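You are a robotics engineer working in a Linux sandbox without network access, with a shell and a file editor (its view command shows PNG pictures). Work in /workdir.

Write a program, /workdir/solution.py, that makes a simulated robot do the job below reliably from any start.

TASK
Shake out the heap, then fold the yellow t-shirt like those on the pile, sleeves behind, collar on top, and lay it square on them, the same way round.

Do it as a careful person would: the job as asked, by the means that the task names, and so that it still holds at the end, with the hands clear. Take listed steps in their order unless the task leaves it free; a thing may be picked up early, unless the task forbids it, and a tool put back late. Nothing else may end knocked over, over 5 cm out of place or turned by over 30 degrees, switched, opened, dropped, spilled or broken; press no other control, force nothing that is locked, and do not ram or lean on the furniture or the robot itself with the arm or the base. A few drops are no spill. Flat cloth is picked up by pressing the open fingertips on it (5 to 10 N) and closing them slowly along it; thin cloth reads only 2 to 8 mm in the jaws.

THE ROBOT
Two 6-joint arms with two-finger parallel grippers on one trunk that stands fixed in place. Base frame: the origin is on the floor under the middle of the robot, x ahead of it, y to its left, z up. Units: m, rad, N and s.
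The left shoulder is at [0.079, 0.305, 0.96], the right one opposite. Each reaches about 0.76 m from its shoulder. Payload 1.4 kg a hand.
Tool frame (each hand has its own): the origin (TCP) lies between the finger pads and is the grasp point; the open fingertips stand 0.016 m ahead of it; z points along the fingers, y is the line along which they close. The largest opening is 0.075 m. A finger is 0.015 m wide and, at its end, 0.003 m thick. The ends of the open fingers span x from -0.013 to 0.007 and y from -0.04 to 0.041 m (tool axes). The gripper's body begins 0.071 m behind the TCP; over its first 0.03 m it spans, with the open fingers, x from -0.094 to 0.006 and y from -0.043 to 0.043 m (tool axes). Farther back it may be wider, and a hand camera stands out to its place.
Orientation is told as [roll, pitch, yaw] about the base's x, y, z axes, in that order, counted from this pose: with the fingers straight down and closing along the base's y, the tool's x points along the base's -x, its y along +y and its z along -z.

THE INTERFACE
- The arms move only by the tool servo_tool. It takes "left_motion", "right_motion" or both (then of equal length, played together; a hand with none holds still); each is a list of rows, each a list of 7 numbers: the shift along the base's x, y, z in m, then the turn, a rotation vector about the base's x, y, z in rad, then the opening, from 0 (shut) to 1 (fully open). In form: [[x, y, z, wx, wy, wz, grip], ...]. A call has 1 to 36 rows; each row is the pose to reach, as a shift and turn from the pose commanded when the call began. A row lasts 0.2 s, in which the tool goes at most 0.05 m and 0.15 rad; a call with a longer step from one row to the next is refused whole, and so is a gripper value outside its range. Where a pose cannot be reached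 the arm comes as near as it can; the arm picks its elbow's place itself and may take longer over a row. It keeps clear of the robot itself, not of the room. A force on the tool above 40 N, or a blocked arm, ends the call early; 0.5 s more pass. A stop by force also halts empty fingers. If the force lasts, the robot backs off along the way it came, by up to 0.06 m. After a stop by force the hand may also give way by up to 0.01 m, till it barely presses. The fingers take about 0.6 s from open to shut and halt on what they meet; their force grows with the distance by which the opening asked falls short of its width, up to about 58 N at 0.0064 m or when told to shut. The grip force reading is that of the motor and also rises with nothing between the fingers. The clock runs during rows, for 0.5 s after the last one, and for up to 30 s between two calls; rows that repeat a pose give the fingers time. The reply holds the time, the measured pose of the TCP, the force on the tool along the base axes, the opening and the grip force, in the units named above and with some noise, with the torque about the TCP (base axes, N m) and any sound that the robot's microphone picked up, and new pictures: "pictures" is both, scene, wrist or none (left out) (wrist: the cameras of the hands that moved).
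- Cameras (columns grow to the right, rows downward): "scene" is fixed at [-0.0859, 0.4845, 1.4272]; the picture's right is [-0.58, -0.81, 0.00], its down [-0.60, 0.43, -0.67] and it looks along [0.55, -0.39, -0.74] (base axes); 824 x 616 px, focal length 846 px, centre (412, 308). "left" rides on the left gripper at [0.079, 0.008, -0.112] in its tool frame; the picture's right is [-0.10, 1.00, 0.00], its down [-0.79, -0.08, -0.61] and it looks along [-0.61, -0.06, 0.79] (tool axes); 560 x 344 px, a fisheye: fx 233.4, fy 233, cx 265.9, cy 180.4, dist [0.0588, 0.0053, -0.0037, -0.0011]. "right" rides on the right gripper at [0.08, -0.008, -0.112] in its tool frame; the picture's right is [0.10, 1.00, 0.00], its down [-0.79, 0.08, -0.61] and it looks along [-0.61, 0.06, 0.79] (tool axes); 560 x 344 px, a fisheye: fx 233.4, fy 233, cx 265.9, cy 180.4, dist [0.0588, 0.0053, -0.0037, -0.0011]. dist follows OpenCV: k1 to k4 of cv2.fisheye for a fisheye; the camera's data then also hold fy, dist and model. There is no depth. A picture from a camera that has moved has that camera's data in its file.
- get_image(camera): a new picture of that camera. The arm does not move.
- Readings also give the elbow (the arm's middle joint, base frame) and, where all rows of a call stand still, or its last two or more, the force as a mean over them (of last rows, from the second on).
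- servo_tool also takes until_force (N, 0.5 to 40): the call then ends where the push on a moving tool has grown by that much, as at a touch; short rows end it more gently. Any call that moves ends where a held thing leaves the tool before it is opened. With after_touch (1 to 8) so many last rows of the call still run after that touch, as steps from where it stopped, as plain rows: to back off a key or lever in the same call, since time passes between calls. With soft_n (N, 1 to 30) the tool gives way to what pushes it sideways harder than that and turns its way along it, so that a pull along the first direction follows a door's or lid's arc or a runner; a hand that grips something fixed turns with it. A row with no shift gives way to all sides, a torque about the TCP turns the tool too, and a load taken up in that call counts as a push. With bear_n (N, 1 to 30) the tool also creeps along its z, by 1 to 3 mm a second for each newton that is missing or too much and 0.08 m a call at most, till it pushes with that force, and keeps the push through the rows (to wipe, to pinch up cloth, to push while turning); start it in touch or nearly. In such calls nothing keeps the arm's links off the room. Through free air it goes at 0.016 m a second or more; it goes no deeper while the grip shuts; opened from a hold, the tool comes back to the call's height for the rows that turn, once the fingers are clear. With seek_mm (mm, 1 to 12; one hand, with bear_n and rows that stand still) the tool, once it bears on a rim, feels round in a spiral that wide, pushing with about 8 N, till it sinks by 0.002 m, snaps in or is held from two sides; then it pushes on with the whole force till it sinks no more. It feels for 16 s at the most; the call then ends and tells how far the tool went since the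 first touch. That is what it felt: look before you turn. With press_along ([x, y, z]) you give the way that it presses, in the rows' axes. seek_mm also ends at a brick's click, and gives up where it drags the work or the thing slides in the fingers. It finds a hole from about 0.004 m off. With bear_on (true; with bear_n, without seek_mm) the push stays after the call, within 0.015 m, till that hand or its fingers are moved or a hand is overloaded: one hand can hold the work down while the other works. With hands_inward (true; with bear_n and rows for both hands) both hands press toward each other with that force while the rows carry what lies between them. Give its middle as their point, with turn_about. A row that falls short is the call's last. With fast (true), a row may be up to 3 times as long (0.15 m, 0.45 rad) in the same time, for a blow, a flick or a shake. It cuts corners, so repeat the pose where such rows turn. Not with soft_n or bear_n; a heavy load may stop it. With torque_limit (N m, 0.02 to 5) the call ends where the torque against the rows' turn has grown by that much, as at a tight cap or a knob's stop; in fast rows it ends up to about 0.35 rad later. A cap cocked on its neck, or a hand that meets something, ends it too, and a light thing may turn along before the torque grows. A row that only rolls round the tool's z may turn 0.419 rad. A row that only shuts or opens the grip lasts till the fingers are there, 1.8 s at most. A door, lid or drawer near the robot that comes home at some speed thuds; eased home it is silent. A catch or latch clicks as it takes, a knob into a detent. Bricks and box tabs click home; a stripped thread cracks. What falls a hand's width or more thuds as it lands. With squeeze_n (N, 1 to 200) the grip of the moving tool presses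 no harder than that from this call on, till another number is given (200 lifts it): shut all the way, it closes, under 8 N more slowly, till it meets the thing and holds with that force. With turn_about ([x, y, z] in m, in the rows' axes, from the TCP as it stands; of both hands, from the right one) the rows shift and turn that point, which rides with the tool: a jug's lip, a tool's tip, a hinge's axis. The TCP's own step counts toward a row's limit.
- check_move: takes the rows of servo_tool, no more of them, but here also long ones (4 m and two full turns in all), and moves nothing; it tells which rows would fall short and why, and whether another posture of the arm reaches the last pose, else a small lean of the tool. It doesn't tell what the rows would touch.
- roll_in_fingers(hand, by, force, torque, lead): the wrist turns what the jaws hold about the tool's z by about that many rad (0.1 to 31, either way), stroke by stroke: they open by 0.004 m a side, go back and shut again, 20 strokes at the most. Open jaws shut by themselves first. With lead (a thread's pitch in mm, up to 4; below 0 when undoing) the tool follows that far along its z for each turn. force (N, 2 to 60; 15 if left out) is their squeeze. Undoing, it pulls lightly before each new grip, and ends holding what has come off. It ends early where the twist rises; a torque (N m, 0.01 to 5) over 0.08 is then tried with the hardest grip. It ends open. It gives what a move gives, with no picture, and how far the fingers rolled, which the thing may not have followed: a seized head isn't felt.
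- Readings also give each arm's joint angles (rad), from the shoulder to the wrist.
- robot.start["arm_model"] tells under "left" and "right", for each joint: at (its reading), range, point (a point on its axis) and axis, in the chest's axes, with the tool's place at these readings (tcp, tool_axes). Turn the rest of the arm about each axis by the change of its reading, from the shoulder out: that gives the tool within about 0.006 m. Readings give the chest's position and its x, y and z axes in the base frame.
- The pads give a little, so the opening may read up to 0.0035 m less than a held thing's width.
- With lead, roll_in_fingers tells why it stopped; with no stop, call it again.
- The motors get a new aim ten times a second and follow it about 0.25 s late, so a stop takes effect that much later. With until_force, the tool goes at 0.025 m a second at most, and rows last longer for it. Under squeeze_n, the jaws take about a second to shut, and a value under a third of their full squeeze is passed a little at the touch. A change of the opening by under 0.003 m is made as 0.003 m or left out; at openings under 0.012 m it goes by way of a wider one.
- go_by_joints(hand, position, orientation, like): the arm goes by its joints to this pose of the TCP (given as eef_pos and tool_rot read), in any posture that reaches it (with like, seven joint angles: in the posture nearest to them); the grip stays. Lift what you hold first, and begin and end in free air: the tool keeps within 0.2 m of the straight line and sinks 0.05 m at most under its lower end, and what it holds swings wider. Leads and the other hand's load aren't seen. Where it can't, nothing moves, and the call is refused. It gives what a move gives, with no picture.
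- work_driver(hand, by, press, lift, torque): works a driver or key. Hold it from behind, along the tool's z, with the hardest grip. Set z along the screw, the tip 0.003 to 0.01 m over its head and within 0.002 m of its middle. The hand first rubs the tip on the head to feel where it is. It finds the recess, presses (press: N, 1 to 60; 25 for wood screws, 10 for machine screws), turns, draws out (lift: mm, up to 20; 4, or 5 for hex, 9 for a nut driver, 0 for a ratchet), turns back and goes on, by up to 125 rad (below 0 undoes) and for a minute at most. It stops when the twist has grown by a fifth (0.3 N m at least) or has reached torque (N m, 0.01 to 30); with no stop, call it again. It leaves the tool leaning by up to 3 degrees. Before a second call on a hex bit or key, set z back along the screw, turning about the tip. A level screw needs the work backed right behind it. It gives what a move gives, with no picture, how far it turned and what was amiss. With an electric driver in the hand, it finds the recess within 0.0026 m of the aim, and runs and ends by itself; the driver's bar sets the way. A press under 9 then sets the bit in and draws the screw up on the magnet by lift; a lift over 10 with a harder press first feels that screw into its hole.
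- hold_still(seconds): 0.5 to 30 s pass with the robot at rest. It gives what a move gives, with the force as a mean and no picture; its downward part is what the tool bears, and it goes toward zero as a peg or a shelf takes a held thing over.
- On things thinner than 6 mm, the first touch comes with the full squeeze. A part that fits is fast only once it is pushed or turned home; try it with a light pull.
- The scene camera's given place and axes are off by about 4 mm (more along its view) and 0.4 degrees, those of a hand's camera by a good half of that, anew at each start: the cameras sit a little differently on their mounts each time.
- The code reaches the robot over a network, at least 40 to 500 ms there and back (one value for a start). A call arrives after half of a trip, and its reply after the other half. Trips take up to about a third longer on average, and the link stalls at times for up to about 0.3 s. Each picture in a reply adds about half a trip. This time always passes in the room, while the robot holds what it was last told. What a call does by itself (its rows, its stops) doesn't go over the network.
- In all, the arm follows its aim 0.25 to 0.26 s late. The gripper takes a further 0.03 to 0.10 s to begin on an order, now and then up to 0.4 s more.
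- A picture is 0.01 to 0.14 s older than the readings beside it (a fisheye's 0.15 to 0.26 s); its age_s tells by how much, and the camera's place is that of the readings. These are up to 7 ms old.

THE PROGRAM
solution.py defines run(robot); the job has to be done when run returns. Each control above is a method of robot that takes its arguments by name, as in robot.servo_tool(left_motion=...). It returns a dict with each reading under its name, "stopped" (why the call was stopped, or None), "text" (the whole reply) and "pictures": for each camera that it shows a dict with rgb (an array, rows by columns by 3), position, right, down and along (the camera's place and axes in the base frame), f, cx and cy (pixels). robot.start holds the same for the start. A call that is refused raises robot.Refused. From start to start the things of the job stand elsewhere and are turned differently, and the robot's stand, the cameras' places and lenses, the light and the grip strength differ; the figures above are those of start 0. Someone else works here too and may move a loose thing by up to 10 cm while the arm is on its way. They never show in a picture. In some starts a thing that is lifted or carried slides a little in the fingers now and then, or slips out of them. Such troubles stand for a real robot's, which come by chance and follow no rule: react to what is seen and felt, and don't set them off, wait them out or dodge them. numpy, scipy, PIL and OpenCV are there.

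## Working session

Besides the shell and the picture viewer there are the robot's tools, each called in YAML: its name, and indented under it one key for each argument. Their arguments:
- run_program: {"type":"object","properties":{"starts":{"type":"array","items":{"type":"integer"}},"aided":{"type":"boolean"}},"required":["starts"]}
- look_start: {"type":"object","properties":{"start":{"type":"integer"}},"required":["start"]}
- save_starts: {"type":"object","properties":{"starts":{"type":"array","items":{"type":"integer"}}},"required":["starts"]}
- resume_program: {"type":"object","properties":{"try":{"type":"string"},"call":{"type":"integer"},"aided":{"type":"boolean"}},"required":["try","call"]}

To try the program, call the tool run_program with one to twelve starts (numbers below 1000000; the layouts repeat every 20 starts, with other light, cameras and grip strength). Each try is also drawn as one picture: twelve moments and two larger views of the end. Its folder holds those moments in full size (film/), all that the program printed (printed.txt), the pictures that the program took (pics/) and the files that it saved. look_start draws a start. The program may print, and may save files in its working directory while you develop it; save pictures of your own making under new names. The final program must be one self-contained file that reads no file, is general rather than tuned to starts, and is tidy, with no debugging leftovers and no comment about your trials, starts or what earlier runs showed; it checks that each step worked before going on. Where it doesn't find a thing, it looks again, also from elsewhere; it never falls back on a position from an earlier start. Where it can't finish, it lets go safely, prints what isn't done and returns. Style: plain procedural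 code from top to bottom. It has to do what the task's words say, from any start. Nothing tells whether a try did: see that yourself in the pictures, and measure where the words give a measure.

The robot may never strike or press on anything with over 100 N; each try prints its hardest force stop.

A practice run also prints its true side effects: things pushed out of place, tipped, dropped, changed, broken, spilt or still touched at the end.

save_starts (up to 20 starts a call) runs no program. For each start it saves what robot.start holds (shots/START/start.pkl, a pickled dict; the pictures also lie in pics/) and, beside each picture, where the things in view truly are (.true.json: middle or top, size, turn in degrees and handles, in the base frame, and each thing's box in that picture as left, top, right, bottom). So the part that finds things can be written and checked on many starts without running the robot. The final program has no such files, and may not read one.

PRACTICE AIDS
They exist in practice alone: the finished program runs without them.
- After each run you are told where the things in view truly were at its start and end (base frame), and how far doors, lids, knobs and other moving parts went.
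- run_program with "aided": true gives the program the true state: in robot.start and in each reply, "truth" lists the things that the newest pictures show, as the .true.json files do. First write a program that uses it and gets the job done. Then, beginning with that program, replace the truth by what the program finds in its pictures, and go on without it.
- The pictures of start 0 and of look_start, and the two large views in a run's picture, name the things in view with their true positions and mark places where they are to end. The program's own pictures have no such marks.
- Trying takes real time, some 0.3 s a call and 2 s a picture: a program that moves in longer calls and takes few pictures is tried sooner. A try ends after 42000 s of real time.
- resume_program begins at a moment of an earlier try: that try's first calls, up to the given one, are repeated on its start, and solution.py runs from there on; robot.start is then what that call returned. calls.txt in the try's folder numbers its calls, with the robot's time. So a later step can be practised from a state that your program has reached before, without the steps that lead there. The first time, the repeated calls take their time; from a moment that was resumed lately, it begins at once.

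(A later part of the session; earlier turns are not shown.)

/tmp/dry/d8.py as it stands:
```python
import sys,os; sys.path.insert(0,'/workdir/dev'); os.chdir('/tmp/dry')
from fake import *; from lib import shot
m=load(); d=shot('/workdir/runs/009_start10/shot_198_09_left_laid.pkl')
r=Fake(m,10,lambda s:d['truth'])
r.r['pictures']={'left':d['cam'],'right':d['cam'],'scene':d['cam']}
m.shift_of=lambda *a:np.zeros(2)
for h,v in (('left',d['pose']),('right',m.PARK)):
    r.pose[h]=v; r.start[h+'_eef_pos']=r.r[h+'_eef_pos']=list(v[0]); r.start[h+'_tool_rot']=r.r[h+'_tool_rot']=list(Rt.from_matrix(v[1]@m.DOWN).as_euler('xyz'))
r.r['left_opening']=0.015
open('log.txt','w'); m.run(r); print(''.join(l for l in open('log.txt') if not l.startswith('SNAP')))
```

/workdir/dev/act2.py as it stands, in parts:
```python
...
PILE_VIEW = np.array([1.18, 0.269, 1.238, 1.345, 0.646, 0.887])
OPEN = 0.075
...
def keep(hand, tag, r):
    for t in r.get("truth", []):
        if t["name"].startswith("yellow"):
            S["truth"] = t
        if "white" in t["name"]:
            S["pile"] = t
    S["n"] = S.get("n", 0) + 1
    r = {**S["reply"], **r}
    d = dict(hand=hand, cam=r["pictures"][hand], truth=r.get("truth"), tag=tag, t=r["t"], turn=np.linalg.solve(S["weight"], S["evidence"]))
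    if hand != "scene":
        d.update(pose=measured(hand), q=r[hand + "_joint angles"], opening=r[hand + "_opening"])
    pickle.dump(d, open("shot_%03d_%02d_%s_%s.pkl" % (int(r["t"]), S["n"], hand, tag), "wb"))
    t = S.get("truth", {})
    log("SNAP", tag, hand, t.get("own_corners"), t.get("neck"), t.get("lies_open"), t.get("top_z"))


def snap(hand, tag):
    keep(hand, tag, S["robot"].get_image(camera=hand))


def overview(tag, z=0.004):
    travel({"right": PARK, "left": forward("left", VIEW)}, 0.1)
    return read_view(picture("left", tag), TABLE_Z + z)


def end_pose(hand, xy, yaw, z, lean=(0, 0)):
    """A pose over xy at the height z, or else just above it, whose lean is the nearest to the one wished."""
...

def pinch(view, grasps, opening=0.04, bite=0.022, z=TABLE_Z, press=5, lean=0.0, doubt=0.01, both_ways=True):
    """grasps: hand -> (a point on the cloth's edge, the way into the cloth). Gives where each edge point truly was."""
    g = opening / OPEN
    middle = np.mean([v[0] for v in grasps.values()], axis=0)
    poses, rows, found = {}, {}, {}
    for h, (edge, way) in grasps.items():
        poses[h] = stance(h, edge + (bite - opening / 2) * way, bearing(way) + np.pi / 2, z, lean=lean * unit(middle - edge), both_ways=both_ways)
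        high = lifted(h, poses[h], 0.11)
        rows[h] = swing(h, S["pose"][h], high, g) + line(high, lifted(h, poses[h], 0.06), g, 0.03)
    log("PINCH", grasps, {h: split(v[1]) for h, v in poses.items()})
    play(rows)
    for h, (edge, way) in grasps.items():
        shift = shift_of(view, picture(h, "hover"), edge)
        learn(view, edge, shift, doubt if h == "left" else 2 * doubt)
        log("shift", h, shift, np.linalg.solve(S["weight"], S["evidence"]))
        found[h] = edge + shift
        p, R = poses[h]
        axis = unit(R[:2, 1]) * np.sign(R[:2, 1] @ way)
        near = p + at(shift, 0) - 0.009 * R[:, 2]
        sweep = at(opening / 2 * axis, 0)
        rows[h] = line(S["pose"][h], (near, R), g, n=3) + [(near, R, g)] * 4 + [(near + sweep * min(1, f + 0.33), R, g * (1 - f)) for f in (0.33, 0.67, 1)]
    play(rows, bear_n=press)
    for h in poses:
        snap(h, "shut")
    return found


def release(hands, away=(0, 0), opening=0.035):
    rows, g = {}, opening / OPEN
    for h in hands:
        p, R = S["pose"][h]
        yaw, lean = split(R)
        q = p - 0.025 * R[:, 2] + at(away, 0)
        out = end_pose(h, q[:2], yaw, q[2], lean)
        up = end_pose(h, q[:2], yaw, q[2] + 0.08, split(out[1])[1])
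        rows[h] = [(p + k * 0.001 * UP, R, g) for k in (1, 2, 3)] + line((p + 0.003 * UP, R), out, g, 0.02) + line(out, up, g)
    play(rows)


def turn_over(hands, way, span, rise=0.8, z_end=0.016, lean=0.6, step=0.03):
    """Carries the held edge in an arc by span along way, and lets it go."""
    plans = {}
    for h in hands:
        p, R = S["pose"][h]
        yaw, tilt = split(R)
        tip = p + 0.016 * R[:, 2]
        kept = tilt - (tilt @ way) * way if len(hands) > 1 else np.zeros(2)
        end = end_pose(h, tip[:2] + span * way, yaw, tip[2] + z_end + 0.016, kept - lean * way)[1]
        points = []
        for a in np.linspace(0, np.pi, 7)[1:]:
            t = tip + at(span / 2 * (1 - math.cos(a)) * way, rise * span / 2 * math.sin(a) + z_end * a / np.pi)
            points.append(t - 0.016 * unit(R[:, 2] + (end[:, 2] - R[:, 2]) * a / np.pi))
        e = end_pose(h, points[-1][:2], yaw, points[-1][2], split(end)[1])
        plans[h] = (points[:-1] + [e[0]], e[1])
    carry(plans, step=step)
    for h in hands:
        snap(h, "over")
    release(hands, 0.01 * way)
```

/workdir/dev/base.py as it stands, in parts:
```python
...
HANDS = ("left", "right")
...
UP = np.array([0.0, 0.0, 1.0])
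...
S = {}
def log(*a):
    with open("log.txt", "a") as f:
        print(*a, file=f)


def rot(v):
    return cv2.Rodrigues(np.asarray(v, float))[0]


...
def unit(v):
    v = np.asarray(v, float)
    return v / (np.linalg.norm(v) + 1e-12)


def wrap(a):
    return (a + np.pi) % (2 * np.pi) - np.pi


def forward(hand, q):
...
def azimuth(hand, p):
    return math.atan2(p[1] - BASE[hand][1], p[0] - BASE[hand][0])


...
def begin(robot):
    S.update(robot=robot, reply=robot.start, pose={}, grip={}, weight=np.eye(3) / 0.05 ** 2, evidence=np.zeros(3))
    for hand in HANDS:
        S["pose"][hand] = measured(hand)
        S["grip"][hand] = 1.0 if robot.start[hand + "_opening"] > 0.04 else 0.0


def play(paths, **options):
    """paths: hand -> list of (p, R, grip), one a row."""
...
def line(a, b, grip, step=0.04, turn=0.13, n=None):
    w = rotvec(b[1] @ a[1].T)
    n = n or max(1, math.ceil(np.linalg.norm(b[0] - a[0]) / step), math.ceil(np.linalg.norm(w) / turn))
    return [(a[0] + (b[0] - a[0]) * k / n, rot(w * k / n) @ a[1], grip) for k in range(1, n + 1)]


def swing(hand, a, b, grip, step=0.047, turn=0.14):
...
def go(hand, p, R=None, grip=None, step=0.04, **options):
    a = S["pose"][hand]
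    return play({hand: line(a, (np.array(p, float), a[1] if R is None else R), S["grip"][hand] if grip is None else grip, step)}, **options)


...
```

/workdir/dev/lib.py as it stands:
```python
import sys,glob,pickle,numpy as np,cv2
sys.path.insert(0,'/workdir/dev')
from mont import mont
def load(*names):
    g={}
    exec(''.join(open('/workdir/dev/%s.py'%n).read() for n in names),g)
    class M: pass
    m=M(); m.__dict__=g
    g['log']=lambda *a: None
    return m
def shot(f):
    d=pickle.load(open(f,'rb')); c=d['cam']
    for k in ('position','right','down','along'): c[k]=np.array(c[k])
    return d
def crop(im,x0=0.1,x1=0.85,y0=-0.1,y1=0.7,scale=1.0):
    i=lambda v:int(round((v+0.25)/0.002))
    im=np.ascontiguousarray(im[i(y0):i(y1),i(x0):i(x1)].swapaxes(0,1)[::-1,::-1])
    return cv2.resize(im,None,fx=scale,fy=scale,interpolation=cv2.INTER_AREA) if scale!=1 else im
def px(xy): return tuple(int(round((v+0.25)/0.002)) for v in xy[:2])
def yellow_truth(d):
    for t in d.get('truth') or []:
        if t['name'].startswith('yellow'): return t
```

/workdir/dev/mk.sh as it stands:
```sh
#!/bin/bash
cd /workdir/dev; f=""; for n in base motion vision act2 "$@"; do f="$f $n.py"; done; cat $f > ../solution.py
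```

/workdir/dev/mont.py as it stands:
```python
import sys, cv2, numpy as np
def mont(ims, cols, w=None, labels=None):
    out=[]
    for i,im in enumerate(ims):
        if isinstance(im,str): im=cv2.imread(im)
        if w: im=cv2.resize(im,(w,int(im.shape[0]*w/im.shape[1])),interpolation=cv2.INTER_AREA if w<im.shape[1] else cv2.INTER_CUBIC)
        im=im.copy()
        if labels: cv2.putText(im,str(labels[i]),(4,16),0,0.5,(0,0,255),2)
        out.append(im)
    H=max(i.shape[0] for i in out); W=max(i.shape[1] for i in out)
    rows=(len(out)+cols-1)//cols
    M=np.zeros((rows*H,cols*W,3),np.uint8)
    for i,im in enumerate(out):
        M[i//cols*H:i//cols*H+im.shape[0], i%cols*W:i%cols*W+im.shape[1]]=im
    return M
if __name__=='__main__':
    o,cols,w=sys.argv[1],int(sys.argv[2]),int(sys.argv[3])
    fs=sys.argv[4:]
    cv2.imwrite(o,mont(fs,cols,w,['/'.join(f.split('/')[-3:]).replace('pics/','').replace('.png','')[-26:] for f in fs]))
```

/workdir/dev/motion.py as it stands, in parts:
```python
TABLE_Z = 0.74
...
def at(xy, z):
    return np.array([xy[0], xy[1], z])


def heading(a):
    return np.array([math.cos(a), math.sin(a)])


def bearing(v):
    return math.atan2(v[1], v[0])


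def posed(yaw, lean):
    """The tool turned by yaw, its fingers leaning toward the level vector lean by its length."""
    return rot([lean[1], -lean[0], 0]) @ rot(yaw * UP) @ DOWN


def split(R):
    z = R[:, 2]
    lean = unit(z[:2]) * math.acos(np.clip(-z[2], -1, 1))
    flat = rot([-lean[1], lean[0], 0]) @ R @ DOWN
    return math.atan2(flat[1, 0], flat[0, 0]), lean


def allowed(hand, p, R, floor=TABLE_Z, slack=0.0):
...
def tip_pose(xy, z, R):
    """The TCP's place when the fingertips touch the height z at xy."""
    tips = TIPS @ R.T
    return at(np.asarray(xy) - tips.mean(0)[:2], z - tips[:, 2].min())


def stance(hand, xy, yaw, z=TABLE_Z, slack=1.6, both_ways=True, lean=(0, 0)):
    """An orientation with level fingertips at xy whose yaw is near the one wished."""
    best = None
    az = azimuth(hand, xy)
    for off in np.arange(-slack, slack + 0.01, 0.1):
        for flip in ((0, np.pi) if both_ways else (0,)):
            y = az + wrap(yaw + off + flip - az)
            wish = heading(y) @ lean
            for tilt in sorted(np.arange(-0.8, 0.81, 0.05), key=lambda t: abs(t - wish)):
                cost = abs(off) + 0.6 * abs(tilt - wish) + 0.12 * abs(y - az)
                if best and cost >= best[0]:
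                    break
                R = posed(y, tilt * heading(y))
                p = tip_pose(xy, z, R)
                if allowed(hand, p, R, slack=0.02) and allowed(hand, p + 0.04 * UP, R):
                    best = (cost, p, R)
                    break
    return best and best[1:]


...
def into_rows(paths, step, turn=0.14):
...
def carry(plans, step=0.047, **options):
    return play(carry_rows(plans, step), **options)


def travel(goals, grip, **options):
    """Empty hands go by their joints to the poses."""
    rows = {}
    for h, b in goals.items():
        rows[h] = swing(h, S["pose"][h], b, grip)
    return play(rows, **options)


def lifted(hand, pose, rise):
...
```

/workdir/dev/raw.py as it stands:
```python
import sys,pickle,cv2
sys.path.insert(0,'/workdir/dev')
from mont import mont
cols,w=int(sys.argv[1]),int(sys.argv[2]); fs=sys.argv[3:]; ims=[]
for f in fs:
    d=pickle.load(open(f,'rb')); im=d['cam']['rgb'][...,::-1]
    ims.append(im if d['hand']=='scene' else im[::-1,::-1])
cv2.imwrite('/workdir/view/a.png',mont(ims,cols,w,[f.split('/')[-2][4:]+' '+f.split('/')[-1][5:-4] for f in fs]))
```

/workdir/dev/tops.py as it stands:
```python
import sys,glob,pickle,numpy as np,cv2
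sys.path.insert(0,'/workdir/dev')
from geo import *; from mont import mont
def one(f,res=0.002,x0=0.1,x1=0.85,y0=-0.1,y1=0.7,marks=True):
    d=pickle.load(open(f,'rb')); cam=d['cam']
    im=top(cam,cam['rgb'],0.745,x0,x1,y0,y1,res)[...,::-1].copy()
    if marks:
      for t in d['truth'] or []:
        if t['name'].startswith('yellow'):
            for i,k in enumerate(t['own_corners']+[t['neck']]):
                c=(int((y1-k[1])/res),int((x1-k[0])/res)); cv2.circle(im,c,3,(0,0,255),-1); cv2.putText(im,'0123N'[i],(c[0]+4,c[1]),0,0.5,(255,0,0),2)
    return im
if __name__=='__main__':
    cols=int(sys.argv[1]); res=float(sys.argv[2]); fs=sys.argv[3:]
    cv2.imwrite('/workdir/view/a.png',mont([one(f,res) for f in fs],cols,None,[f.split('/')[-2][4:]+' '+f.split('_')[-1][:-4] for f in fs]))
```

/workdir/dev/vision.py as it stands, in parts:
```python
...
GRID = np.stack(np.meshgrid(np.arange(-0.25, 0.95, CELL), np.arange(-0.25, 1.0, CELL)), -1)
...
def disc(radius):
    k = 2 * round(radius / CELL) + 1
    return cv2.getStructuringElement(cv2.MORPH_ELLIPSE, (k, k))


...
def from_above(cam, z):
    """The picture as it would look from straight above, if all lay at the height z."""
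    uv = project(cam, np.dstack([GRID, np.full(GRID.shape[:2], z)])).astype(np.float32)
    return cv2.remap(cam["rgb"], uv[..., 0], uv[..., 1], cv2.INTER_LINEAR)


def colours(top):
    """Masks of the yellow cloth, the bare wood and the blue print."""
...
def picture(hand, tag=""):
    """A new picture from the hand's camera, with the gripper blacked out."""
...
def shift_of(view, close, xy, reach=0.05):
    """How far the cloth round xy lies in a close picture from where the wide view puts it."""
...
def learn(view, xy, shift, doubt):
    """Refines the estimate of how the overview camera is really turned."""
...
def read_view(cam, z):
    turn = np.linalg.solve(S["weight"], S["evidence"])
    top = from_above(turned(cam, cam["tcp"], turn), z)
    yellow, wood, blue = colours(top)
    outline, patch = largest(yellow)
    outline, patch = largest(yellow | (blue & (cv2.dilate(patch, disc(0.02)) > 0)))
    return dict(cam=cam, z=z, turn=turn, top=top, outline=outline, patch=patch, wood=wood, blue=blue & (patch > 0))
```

View /workdir/view/a.png

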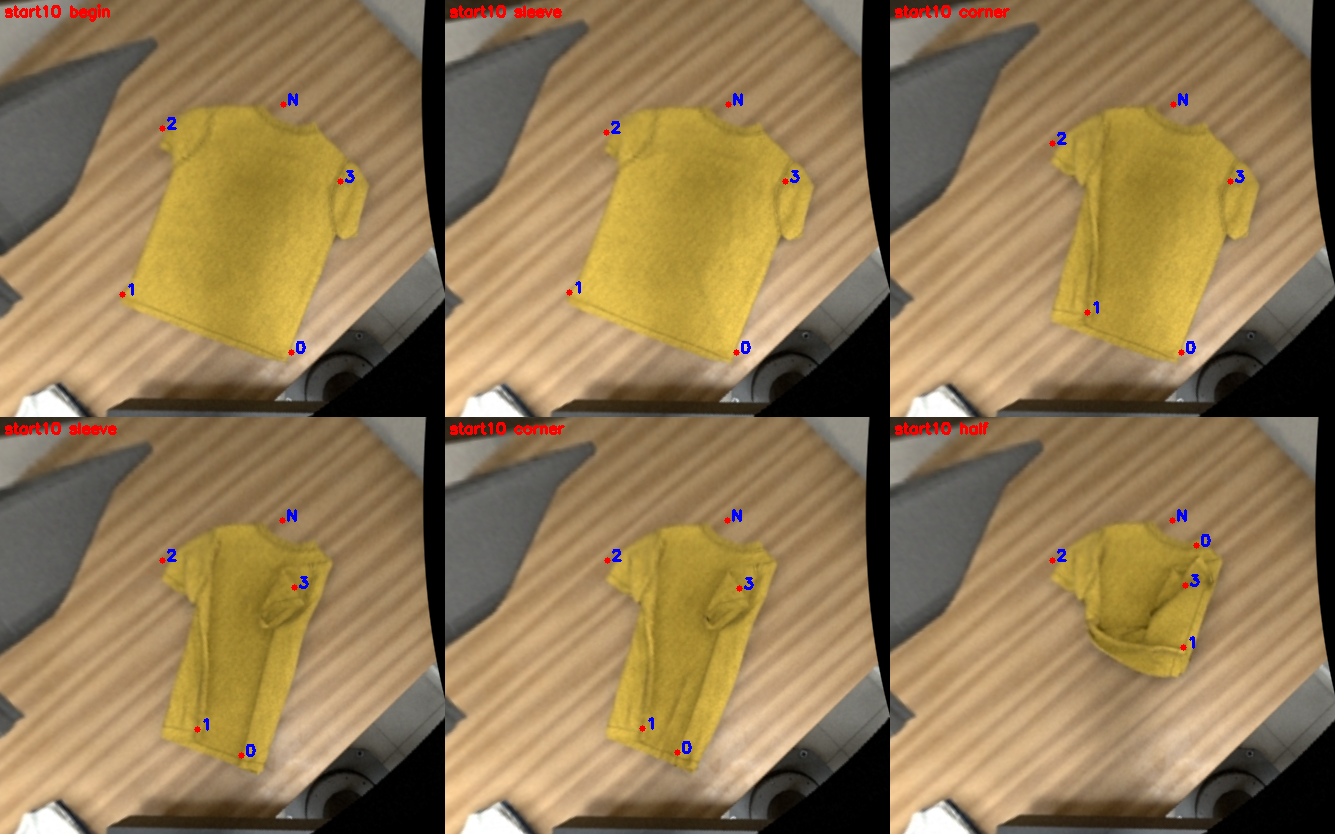

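```bash
cd /workdir; R=runs/012_start10; ls $R | grep pkl | tr '\n' ' '; grep "row 5" $R/log.txt; python3 dev/raw.py 3 460 $R/shot_272* $R/shot_278* $R/shot_282*
```

```text
shot_198_01_left_begin.pkl shot_202_02_left_hover.pkl shot_204_03_left_shut.pkl shot_207_04_left_over.pkl shot_214_05_left_sleeve.pkl shot_219_06_left_hover.pkl shot_223_07_left_shut.pkl shot_225_08_left_over.pkl shot_232_09_left_corner.pkl shot_237_10_left_hover.pkl shot_241_11_left_shut.pkl shot_243_12_left_over.pkl shot_250_13_left_sleeve.pkl shot_255_14_left_hover.pkl shot_260_15_left_shut.pkl shot_262_16_left_over.pkl shot_269_17_left_corner.pkl shot_272_18_left_hover.pkl shot_272_19_right_hover.pkl shot_278_20_left_shut.pkl shot_278_21_right_shut.pkl shot_282_22_left_over.pkl shot_282_23_right_over.pkl shot_287_24_left_half.pkl   t=204.8 (8.1s real) left to [0.599 0.399 0.766] err [ 0.005  0.016 -0.015] [-0.005  0.019  0.   ] F [3.7, 0.1, -2.4] open 0.0399 0.2  ["row 5 (row 5: the arm can't take that pose from this posture; short by 0.0 m and 0.0 rad)"] 
```

View /workdir/view/a.png

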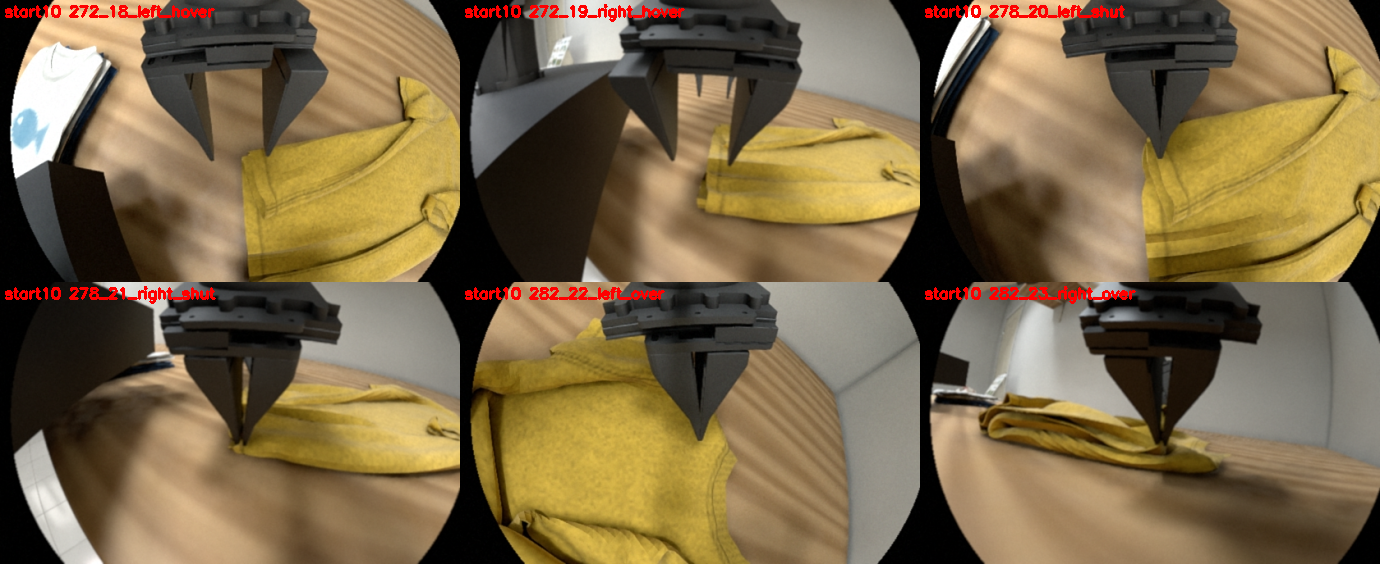

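```bash
cd /workdir; cat > dev/near.py <<'E'
import sys; sys.path.insert(0,'/workdir/dev')
from lib import *
m=load('base','motion','vision')
ims=[]; fs=sys.argv[2:]
for f in fs:
    d=shot(f); p,R=d['pose']; tip=p+0.016*R[:,2]; r=0.0007; c=tip[:2]
    z=0.743 if not (tip[1]>0.5 and tip[0]<0.22) else 0.783
    im=np.ascontiguousarray(__import__('geo').top(d['cam'],d['cam']['rgb'],z,c[0]-0.1,c[0]+0.1,c[1]-0.1,c[1]+0.1,r)[...,::-1])
    P=lambda q:(int((c[1]+0.1-q[1])/r),int((c[0]+0.1-q[0])/r))
    for s in (1,-1):
        T=p+(m.TIPS+[0,s*d['opening']/2,0])@R.T
        cv2.line(im,P(T[0]),P(T[1]),(0,0,255),1); cv2.circle(im,P(T[T[:,2].argmin()]),2,(255,0,0),-1)
    t=yellow_truth(d)
    for k in (t['own_corners'] if t else []): cv2.circle(im,P(k),3,(0,160,0),-1)
    cv2.putText(im,'z %.4f o %.4f'%(T[:,2].min(),d['opening']),(2,280),0,0.45,(255,255,255),1)
    ims.append(im)
cv2.imwrite('/workdir/view/a.png',mont(ims,int(sys.argv[1]),None,[f.split('/')[-1][5:-4] for f in fs]))
E
R=runs/012_start10; python3 dev/near.py 4 $(ls $R/shot_* | grep -E "hover|shut")
```

```text
(no output)
```

View /workdir/view/a.png

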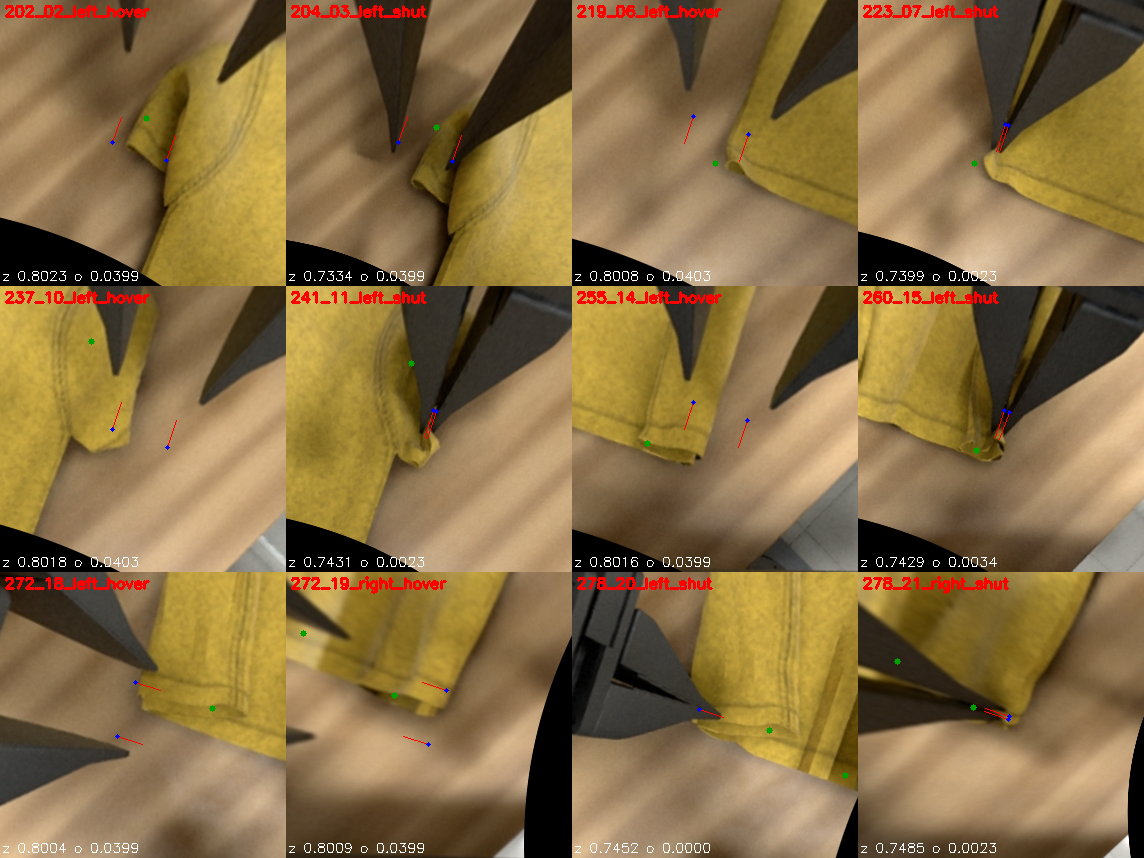

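```bash
cd /workdir; python3 dev/tops.py 4 0.0022 runs/012_start10/shot_225* runs/012_start10/shot_243* runs/009_start10/shot_208_12* runs/009_start10/shot_229_17*
```

```text
(no output)
```

View /workdir/view/a.png

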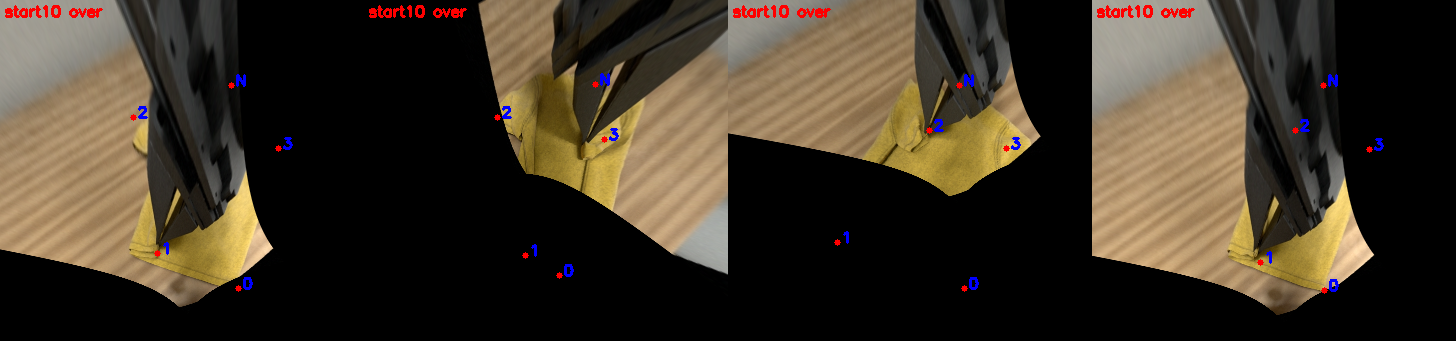

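```bash
cd /workdir; python3 - <<'E'
s=open('dev/motion.py').read()
s=s.replace("""    return at(np.asarray(xy) - tips.mean(0)[:2], z - tips[:, 2].min())""","""    share = np.exp(-(tips[:, 2] - tips[:, 2].min()) / 0.004)
    return at(np.asarray(xy) - (share @ tips)[:2] / share.sum(), z - tips[:, 2].min())""")
s=s.replace("if allowed(hand, p, R, slack=0.02) and allowed(hand, p + 0.04 * UP, R):","if allowed(hand, p, R, slack=0.02) and allowed(hand, p + 0.04 * UP, R) and allowed(hand, p + 0.02 * R[:, 2], R, floor=0):")
open('dev/motion.py','w').write(s)
s=open('dev/act2.py').read()
i=s.index("def pinch("); j=s.index("def release(")
s=s[:i]+'''def holds(hand):
    return S["grip"][hand] == 0 and 0.0012 < S["reply"][hand + "_opening"] < 0.03


def pinch(view, grasps, opening=0.04, bite=0.022, z=TABLE_Z, press=5, lean=0.0, doubt=0.01, both_ways=True, dip=0.04):
    """grasps: hand -> (a point on the cloth's edge, the way into the cloth). Gives each hand's correction of the view."""
    g = opening / OPEN
    middle = np.mean([v[0] for v in grasps.values()], axis=0)
    shifts = {h: np.zeros(2) for h in grasps}

    def pose_for(h):
        edge, way = grasps[h]
        return stance(h, edge + shifts[h] + (bite - opening / 2) * way, bearing(way) + np.pi / 2, z, lean=lean * unit(middle - edge), both_ways=both_ways)

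    rows = {}
    for h in grasps:
        pose = pose_for(h)
        high = lifted(h, pose, 0.11)
        rows[h] = swing(h, S["pose"][h], high, g) + line(high, lifted(h, pose, 0.06), g, 0.03)
        log("PINCH", h, grasps[h], split(pose[1]))
    play(rows)
    for h, (edge, way) in grasps.items():
        shifts[h] = shift_of(view, picture(h, "hover"), edge)
        learn(view, edge, shifts[h], doubt if h == "left" else 2 * doubt)
        log("shift", h, shifts[h], np.linalg.solve(S["weight"], S["evidence"]))
    empty = list(grasps)
    for attempt in range(3):
        rows = {}
        for h in empty:
            p, R = pose_for(h)
            axis = at(unit(R[:2, 1]) * np.sign(R[:2, 1] @ grasps[h][1]), 0)
            R1 = rot(dip * np.cross(axis, UP)) @ R
            near = p + 0.016 * (R - R1)[:, 2] + 0.008 * UP
            rows[h] = line(S["pose"][h], (near, R1), g, n=3) + [(near, R1, g)] * 4
            rows[h] += [(near + opening / 2 * axis * min(1, f + 0.25), R1, g * (1 - f)) for f in (0.25, 0.5, 0.75, 1)]
        play(rows, bear_n=press)
        for h in empty:
            snap(h, "shut")
        empty = [h for h in empty if not holds(h)]
        if not empty:
            return shifts
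        log("EMPTY", empty)
        play({h: line(S["pose"][h], lifted(h, S["pose"][h], 0.04), g, n=3) for h in empty})
        bite, press = bite + 0.008, press + 2
    raise ValueError("no grip")


'''+s[j:]
s=s.replace('''    carry(plans, step=step)
    for h in hands:
        snap(h, "over")
    release(hands, 0.01 * way)
''','''    carry(plans, step=step)
''')
s=s.replace("in an arc by span along way, and lets it go.","in an arc by span along way.")
s+='''

def local(points, frame):
    hem, a = frame
    return (points - hem) @ np.array([[-a[1], a[0]], a]).T


def world(uw, frame):
    hem, a = frame
    return hem + np.asarray(uw) @ np.array([[-a[1], a[0]], a])


def outermost(outline, frame, side, w0, w1):
    uw = local(outline, frame)
    uw = uw[(uw[:, 1] > w0) & (uw[:, 1] < w1)]
    u = side * uw[:, 0]
    return np.array([side * u.max(), np.median(uw[u > u.max() - 0.005, 1])])


def side_seen(hand, frame, side, w0, w1):
    """How far out the cloth's side lies in a new close picture."""
    yellow, wood, blue = colours(from_above(picture(hand, "over"), TABLE_Z + 0.006))
    border = cv2.morphologyEx(yellow.astype(np.uint8), cv2.MORPH_OPEN, disc(0.004)) & cv2.dilate(wood.astype(np.uint8), disc(0.002))
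    u, w = local(GRID[border > 0], frame).T
    u = side * u[(w > w0) & (w < w1) & (side * u > 0.04) & (side * u < 0.2)]
    return np.median(u) if len(u) > 5 else None


def fold_side(view, frame, side, point, band, half=0.094, hand="left"):
    way = -side * np.array([-frame[1][1], frame[1][0]])
    shift = pinch(view, {hand: (world(point, frame), way)})[hand]
    frame = (frame[0] + shift, frame[1])
    turn_over([hand], way, 2 * (abs(point[0]) - 0.018 - half), z_end=0.016)
    for _ in range(3):
        u = side_seen(hand, frame, side, *band)
        log("side seen", u)
        if u is None or u < half + 0.005:
            break
        p, R = S["pose"][hand]
        e = end_pose(hand, p[:2] + min(1.8 * (u - half), 0.07) * way, split(R)[0], p[2], split(R)[1])
        carry({hand: ([e[0]], e[1])}, step=0.03)
    release([hand], 0.01 * way)
'''
open('dev/act2.py','w').write(s)
E
cat > dev/e9.py <<'E'


def run(robot):
    begin(robot)
    t0 = time.time()
    try:
        view = read_view(picture("left", "begin"), TABLE_Z + 0.004)
        K = np.array(S["truth"]["own_corners"])[:, :2]
        c = unit(K[1] - K[0])
        a = np.array([c[1], -c[0]])
        frame = ((K[0] + K[1]) / 2, a)
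        S["evidence"] = np.array([-0.004, -0.03, 0.015]) * 4000
        S["weight"] = np.eye(3) * 4000
        view = read_view(view["cam"], TABLE_Z + 0.004)
        for s in (1, -1):
            tip = outermost(view["outline"], frame, s, 0.012, 0.035)
            fold_side(view, frame, s, [tip[0], 0.028], (0.01, 0.06))
            view = overview("corner")
            tip = outermost(view["outline"], frame, s, 0.26, 0.36)
            fold_side(view, frame, s, tip, (0.28, 0.38))
            view = overview("sleeve")
        uw = local(view["outline"], frame)
        grasps = {}
        for h, s in (("left", 1), ("right", -1)):
            u = outermost(view["outline"], frame, s, 0.0, 0.04)[0] - s * 0.02
            grasps[h] = (world([u, uw[np.abs(uw[:, 0] - u) < 0.008, 1].min()], frame), a)
        pinch(view, grasps, lean=0.3, bite=0.026)
        turn_over(HANDS, a, 0.36, rise=0.7, z_end=0.022, lean=0.3, step=0.04)
        snap("left", "over")
        snap("right", "over")
        release(HANDS, 0.01 * a)
        view = overview("half", 0.015)
    except Exception as e:
        import traceback
        log(traceback.format_exc())
        print(repr(e))
    print(round(time.time() - t0))
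E
dev/mk.sh e9; sed -i "s/^r.r\['left_opening'\]=0.015/r.r['left_opening']=r.r['right_opening']=0.015; m.side_seen=lambda *a:0.102/" /tmp/dry/d8.py; python3 /tmp/dry/d8.py | cut -c1-90 | tail -32; rm -f /tmp/dry/*.pkl
```

```text
  t=51.3 (0.0s real) left to [0.297 0.349 0.88 ] err [0. 0. 0.] [ 0. -0.  0.] F [-0.2, 0.0
  t=55.6 (0.0s real) right to [ 0.5  -0.14  0.97] err [0. 0. 0.] [ 0. -0. -0.] F [-1.0, -1
  t=55.6 (0.0s real) left to [0.407 0.204 1.251] err [0. 0. 0.] [-0. -0.  0.] F [-0.2, 0.0
PINCH left (array([0.469, 0.05 ]), array([0.324, 0.946])) (-0.32962440742074134, array([ 0
  t=59.9 (0.0s real) left to [0.467 0.053 0.816] err [0. 0. 0.] [ 0. -0. -0.] F [-0.2, 0.0
shift left [0. 0.] [-0.004 -0.03   0.015]
  t=62.8 (0.0s real) left to [0.473 0.071 0.764] err [0. 0. 0.] [-0.  0. -0.] F [-0.2, 0.0
  t=65.3 (0.0s real) left to [0.529 0.241 0.777] err [0. 0. 0.] [-0.  0.  0.] F [-0.2, 0.0
side seen 0.102
  t=66.2 (0.0s real) left to [0.534 0.255 0.777] err [0. 0. 0.] [ 0. -0. -0.] F [-0.2, 0.0
side seen 0.102
  t=67.1 (0.0s real) left to [0.538 0.268 0.777] err [0. 0. 0.] [-0.  0.  0.] F [-0.2, 0.0
side seen 0.102
  t=68.0 (0.0s real) left to [0.543 0.282 0.777] err [0. 0. 0.] [ 0. -0.  0.] F [-0.2, 0.0
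  t=70.1 (0.0s real) left to [0.545 0.303 0.88 ] err [0. 0. 0.] [ 0.  0. -0.] F [-0.2, 0.0
  t=74.0 (0.0s real) right to [ 0.5  -0.14  0.97] err [0. 0. 0.] [ 0. -0. -0.] F [-1.0, -1
  t=74.0 (0.0s real) left to [0.407 0.204 1.251] err [0. 0. 0.] [-0. -0. -0.] F [-0.2, 0.0
PINCH left (array([0.308, 0.463]), array([ 0.946, -0.324])) (1.241171919374155, array([-0.
PINCH right (array([0.218, 0.2  ]), array([ 0.946, -0.324])) (1.2411719193741553, array([0
  t=77.5 (0.0s real) left to [0.312 0.457 0.819] err [0. 0. 0.] [ 0. -0. -0.] F [-0.2, 0.0
  t=77.5 (0.0s real) right to [0.223 0.197 0.817] err [0. 0. 0.] [-0.  0. -0.] F [-1.0, -1
shift left [0. 0.] [-0.004 -0.03   0.015]
shift right [0. 0.] [-0.004 -0.03   0.015]
  t=80.4 (0.0s real) left to [0.33  0.451 0.767] err [0. 0. 0.] [-0. -0. -0.] F [-0.2, 0.0
  t=80.4 (0.0s real) right to [0.241 0.19  0.765] err [0. 0. 0.] [-0.  0.  0.] F [-1.0, -1
  t=83.7 (0.0s real) left to [0.664 0.33  0.788] err [0. 0. 0.] [-0. -0.  0.] F [-0.2, 0.0
  t=83.7 (0.0s real) right to [0.58  0.068 0.784] err [0. 0. 0.] [ 0. -0.  0.] F [-1.0, -1
  t=85.8 (0.0s real) left to [0.663 0.328 0.891] err [0. 0. 0.] [-0.  0.  0.] F [-0.2, 0.0
  t=85.8 (0.0s real) right to [0.583 0.049 0.882] err [0. 0. 0.] [-0. -0. -0.] F [-1.0, -1
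  t=88.9 (0.0s real) right to [ 0.5  -0.14  0.97] err [0. 0. 0.] [0. 0. 0.] F [-1.0, -1.0,
  t=88.9 (0.0s real) left to [0.407 0.204 1.251] err [0. 0. 0.] [-0. -0. -0.] F [-0.2, 0.0
```

resume_program:
  try: "009_start10"
  call: 115
  aided: true

```text
start 10: the program ran to its end; ended at 294 s after 55 calls; force stops 0; side effects: none; picture: runs/013_start10/film.png
truly, at the start (base frame, m): yellow t-shirt middle [0.326, 0.348, 0.767], its own corners (two of the hem, then the upper outer ends) [[0.378, 0.322, 0.742], [0.368, 0.405, 0.742], [0.347, 0.444, 0.741], [0.355, 0.261, 0.741]], the middle of its top edge [0.234, 0.397, 0.749], 20% lying open; folded white t-shirt middle [0.048, 0.572, 0.771], turned -40.0 degrees; folded blue t-shirt middle [0.05, 0.586, 0.75], turned -42.0 degrees
truly, at the end (base frame, m): yellow t-shirt middle [0.546, 0.235, 0.755], its own corners (two of the hem, then the upper outer ends) [[0.644, 0.185, 0.746], [0.644, 0.214, 0.747], [0.512, 0.22, 0.747], [0.528, 0.191, 0.757]], the middle of its top edge [0.65, 0.182, 0.742], 26% lying open
723
```

```bash
cd /workdir; R=$(ls -d runs/* | tail -1); echo $R; grep -E "^[a-zA-Z]|row|  File" $R/log.txt | grep -v "SNAP \(hover\|shut\|over\)" | cut -c1-170; python3 dev/tops.py 3 0.0018 $(ls $R/shot_* | grep -E "begin|sleeve|corner|half")
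```

```text
runs/013_start10
SNAP begin left [[0.216, 0.175, 0.742], [0.32, 0.479, 0.752], [0.618, 0.407, 0.741], [0.523, 0.088, 0.741]] [0.662, 0.19, 0.742] 0.94 0.768
PINCH left (array([0.346, 0.47 ]), array([-0.324, -0.946])) (-0.3296244074207415, array([ 0., -0.]))
shift left [ 0.002 -0.002] [-0.006 -0.031  0.014]
side seen 0.09312245536090966
SNAP corner left [[0.215, 0.176, 0.742], [0.286, 0.349, 0.752], [0.59, 0.406, 0.741], [0.523, 0.088, 0.741]] [0.661, 0.191, 0.742] 0.83 0.77
PINCH left (array([0.593, 0.409]), array([-0.324, -0.946])) (-0.3296244074207416, array([ 0.237, -0.081]))
shift left [0.004 0.006] [-0.003 -0.034  0.016]
side seen 0.10594546726221132
side seen 0.10691653029939727
side seen 0.09650872646494271
SNAP sleeve left [[0.214, 0.175, 0.742], [0.286, 0.344, 0.752], [0.52, 0.213, 0.748], [0.523, 0.088, 0.741]] [0.66, 0.19, 0.742] 0.75 0.769
PINCH left (array([0.244, 0.171]), array([0.324, 0.946])) (-0.3296244074207416, array([-0.189,  0.065]))
shift left [-0.006  0.006] [-0.    -0.031  0.013]
side seen 0.10151343596428433
side seen 0.09640913025599922
SNAP corner left [[0.25, 0.306, 0.754], [0.287, 0.347, 0.752], [0.512, 0.217, 0.749], [0.489, 0.106, 0.741]] [0.645, 0.178, 0.744] 0.62 0.775
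PINCH left (array([0.477, 0.056]), array([0.324, 0.946])) (-0.3296244074207415, array([ 0., -0.]))
shift left [0.008 0.006] [ 0.001 -0.034  0.016]
side seen 0.08779405818250334
SNAP sleeve left [[0.258, 0.315, 0.752], [0.287, 0.347, 0.752], [0.511, 0.22, 0.747], [0.523, 0.192, 0.764]] [0.648, 0.182, 0.742] 0.51 0.779
PINCH left (array([0.284, 0.399]), array([ 0.946, -0.324])) (1.2411719193741553, array([-0.097, -0.284]))
PINCH right (array([0.235, 0.278]), array([ 0.946, -0.324])) (1.2411719193741553, array([0.162, 0.473]))
shift left [-0.002 -0.012] [-0.002 -0.034  0.019]
shift right [-0.     0.002] [-0.002 -0.034  0.018]
SNAP half left [[0.644, 0.185, 0.746], [0.644, 0.214, 0.747], [0.512, 0.22, 0.747], [0.528, 0.191, 0.757]] [0.65, 0.182, 0.742] 0.26 0.788
```

View /workdir/view/a.png

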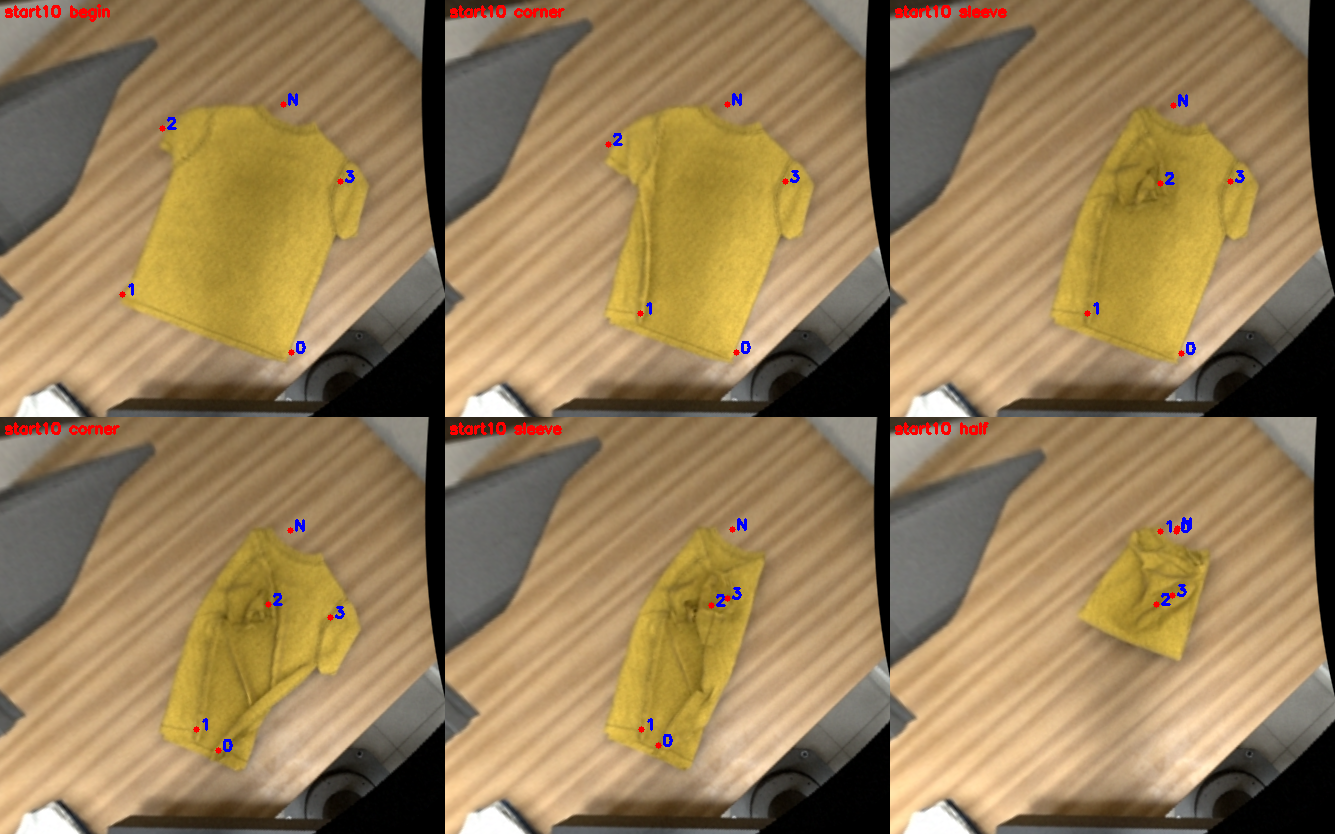

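```bash
cd /workdir; tail -3 runs/013_start10/calls.txt; cat > dev/e10.py <<'E'


def bezier(points, n):
    t = np.linspace(0, 1, n)[:, None]
    a, b, c, d = map(np.array, points)
    return (1 - t) ** 3 * a + 3 * (1 - t) ** 2 * t * b + 3 * (1 - t) * t * t * c + t ** 3 * d


def tow(path, z, step=0.03):
    p, R = S["pose"]["left"]
    yaw = split(R)[0]
    turns = np.unwrap([bearing(v) for v in np.diff(path, axis=0)])
    poses = [(p, R)]
    for xy, t, h in zip(path[1:], turns - turns[0], np.broadcast_to(z, len(path) - 1)):
        az = azimuth("left", xy)
        y = az + np.clip(wrap(yaw + t - az), -1.8, 1.8)
        for e in np.arange(0, 1.5, 0.02):
            R = posed(y, e * heading(az))
            p = at(xy, h) - 0.016 * R[:, 2]
            if allowed("left", p, R, slack=0.02):
                break
        poses.append((p, R))
    play(into_rows({"left": poses}, step))


def run(robot):
    begin(robot)
    t0 = time.time()
    try:
        S["evidence"] = np.array([-0.002, -0.034, 0.018]) * 6000
        S["weight"] = np.eye(3) * 6000
        view = read_view(picture("left", "begin"), TABLE_Z + 0.015)
        a = np.array([0.946, -0.324])
        frame = (np.array([0.268, 0.327]), a)
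        uw = local(view["outline"], frame)
        w0 = uw[:, 1].min()
        grasps = {}
        for h, s in (("left", 1), ("right", -1)):
            u = outermost(view["outline"], frame, s, w0, w0 + 0.05)[0] - s * 0.02
            grasps[h] = (world([u, uw[np.abs(uw[:, 0] - u) < 0.008, 1].min()], frame), a)
        pinch(view, grasps, lean=0.3, bite=0.03, opening=0.05, doubt=0.02)
        now = {h: S["pose"][h] for h in HANDS}
        width = np.linalg.norm(now["left"][0][:2] - now["right"][0][:2]) + 0.004
        plans, lay = {}, {}
        for h, s in (("left", 1), ("right", -1)):
            yaw = split(now[h][1])[0] + 0.33
            e = end_pose(h, [0.33, 0.26 + s * width / 2], yaw, 0.985, (0, -0.3 * s))
            plans[h] = ([now[h][0] + at(0.05 * a, 0.13), now[h][0] + at(0.03 * a, 0.23), e[0]], e[1])
            e = end_pose(h, [0.515, 0.26 + s * width / 2], yaw, 0.775, (-0.4, -0.3 * s))
            lay[h] = ([at([0.37, 0.26 + s * width / 2], 0.92), e[0]], e[1])
        carry(plans, step=0.04)
        snap("scene", "hang")
        snap("right", "hang")
        carry(lay, step=0.03)
        release(HANDS, (0.015, 0), 0.04)
        view = overview("flipped", 0.015)
        a = np.array([1.0, 0])
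        frame = (np.zeros(2), a)
        uw = local(view["outline"], frame)
        w1 = uw[:, 1].max()
        u = (outermost(view["outline"], frame, 1, w1 - 0.05, w1)[0] + outermost(view["outline"], frame, -1, w1 - 0.05, w1)[0]) / 2
        pinch(view, {"left": (world([u, uw[np.abs(uw[:, 0] - u) < 0.008, 1].max()], frame), -a)}, bite=0.03, opening=0.05, doubt=0.02, both_ways=False)
        c, d = np.array([0.048, 0.572]), heading(math.radians(50))
        p = S["pose"]["left"][0][:2]
        mid = np.array([0.55, 0.58])
        end = c + 0.15 * d
        path = np.vstack([bezier([p, p + 0.1 * a, mid + [0.08, -0.17], mid], 25), bezier([mid, mid + [-0.09, 0.19], end + 0.27 * d, end], 35)[1:]])
        tow(path, 0.752)
        snap("left", "towed")
        release(["left"], -0.01 * d, 0.04)
        travel({"left": forward("left", PILE_VIEW)}, 0.1)
        snap("left", "pile")
    except Exception as e:
        import traceback
        log(traceback.format_exc())
        print(repr(e))
    print(round(time.time() - t0))
E
dev/mk.sh e10; sed -i "s#^m=load(); d=shot(.*#m=load(); d=shot(sys.argv[1])#" /tmp/dry/d8.py; python3 /tmp/dry/d8.py $PWD/runs/013_start10/shot_*half.pkl | cut -c1-150 | tail -32; rm -f /tmp/dry/*.pkl
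```

```text
168 290.6 s servo_tool
169 294.0 s servo_tool
170 294.1 s get_image
0
PINCH left (array([0.491, 0.342]), array([ 0.946, -0.324])) (1.240823313810587, array([-0.097, -0.284]))
PINCH right (array([0.434, 0.196]), array([ 0.946, -0.324])) (1.2408233138105877, array([0.211, 0.615]))
  t=3.1 (0.0s real) left to [0.495 0.336 0.819] err [0. 0. 0.] [ 0. -0.  0.] F [-0.2, 0.0, -0.3] open 0.015 0.1   
  t=3.1 (0.0s real) right to [0.437 0.19  0.817] err [0. 0. 0.] [-0. -0.  0.] F [-1.0, -1.0, -1.1] open 0.015 0.0   
shift left [0. 0.] [-0.002 -0.034  0.018]
shift right [0. 0.] [-0.002 -0.034  0.018]
  t=6.0 (0.0s real) left to [0.518 0.329 0.767] err [0. 0. 0.] [-0.  0.  0.] F [-0.2, 0.0, -0.3] open 0.015 0.1   
  t=6.0 (0.0s real) right to [0.46  0.182 0.765] err [0. 0. 0.] [ 0.  0. -0.] F [-1.0, -1.0, -1.1] open 0.015 0.0   
  t=9.1 (0.0s real) left to [0.33  0.341 0.985] err [0. 0. 0.] [ 0.  0. -0.] F [-0.2, 0.0, -0.3] open 0.015 0.1   
  t=9.1 (0.0s real) right to [0.33  0.179 0.985] err [0. 0. 0.] [-0. -0. -0.] F [-1.0, -1.0, -1.1] open 0.015 0.0   
  t=11.8 (0.0s real) left to [0.515 0.341 0.775] err [0. 0. 0.] [-0.  0. -0.] F [-0.2, 0.0, -0.3] open 0.015 0.1   
  t=11.8 (0.0s real) right to [0.515 0.179 0.775] err [0. 0. 0.] [0. 0. 0.] F [-1.0, -1.0, -1.1] open 0.015 0.0   
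  t=13.9 (0.0s real) left to [0.536 0.344 0.879] err [0. 0. 0.] [-0.  0.  0.] F [-0.2, 0.0, -0.3] open 0.015 0.1   
  t=13.9 (0.0s real) right to [0.526 0.16  0.871] err [0. 0. 0.] [-0.  0. -0.] F [-1.0, -1.0, -1.1] open 0.015 0.0   
  t=16.6 (0.0s real) right to [ 0.5  -0.14  0.97] err [0. 0. 0.] [0. 0. 0.] F [-1.0, -1.0, -1.1] open 0.015 0.0   
  t=16.6 (0.0s real) left to [0.407 0.204 1.251] err [0. 0. 0.] [ 0. -0. -0.] F [-0.2, 0.0, -0.3] open 0.015 0.1   
PINCH left (array([0.662, 0.208]), array([-1., -0.])) (-1.070796326794895, array([ 0.36 , -0.658]))
  t=21.7 (0.0s real) left to [0.654 0.213 0.816] err [0. 0. 0.] [-0.  0. -0.] F [-0.2, 0.0, -0.3] open 0.015 0.1   
shift left [0. 0.] [-0.002 -0.034  0.018]
  t=24.6 (0.0s real) left to [0.632 0.202 0.764] err [0. 0. 0.] [-0. -0.  0.] F [-0.2, 0.0, -0.3] open 0.015 0.1   
  t=32.5 (0.0s real) left to [0.387 0.773 0.767] err [0. 0. 0.] [-0. -0. -0.] F [-0.2, 0.0, -0.3] open 0.015 0.1   
  t=35.6 (0.0s real) left to [0.144 0.687 0.768] err [0. 0. 0.] [ 0. -0.  0.] F [-0.2, 0.0, -0.3] open 0.015 0.1   
  t=37.7 (0.0s real) left to [0.138 0.679 0.873] err [0. 0. 0.] [-0.  0. -0.] F [-0.2, 0.0, -0.3] open 0.015 0.1   
  t=42.2 (0.0s real) left to [0.078 0.679 1.104] err [0. 0. 0.] [-0.  0. -0.] F [-0.2, 0.0, -0.3] open 0.015 0.1   
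```

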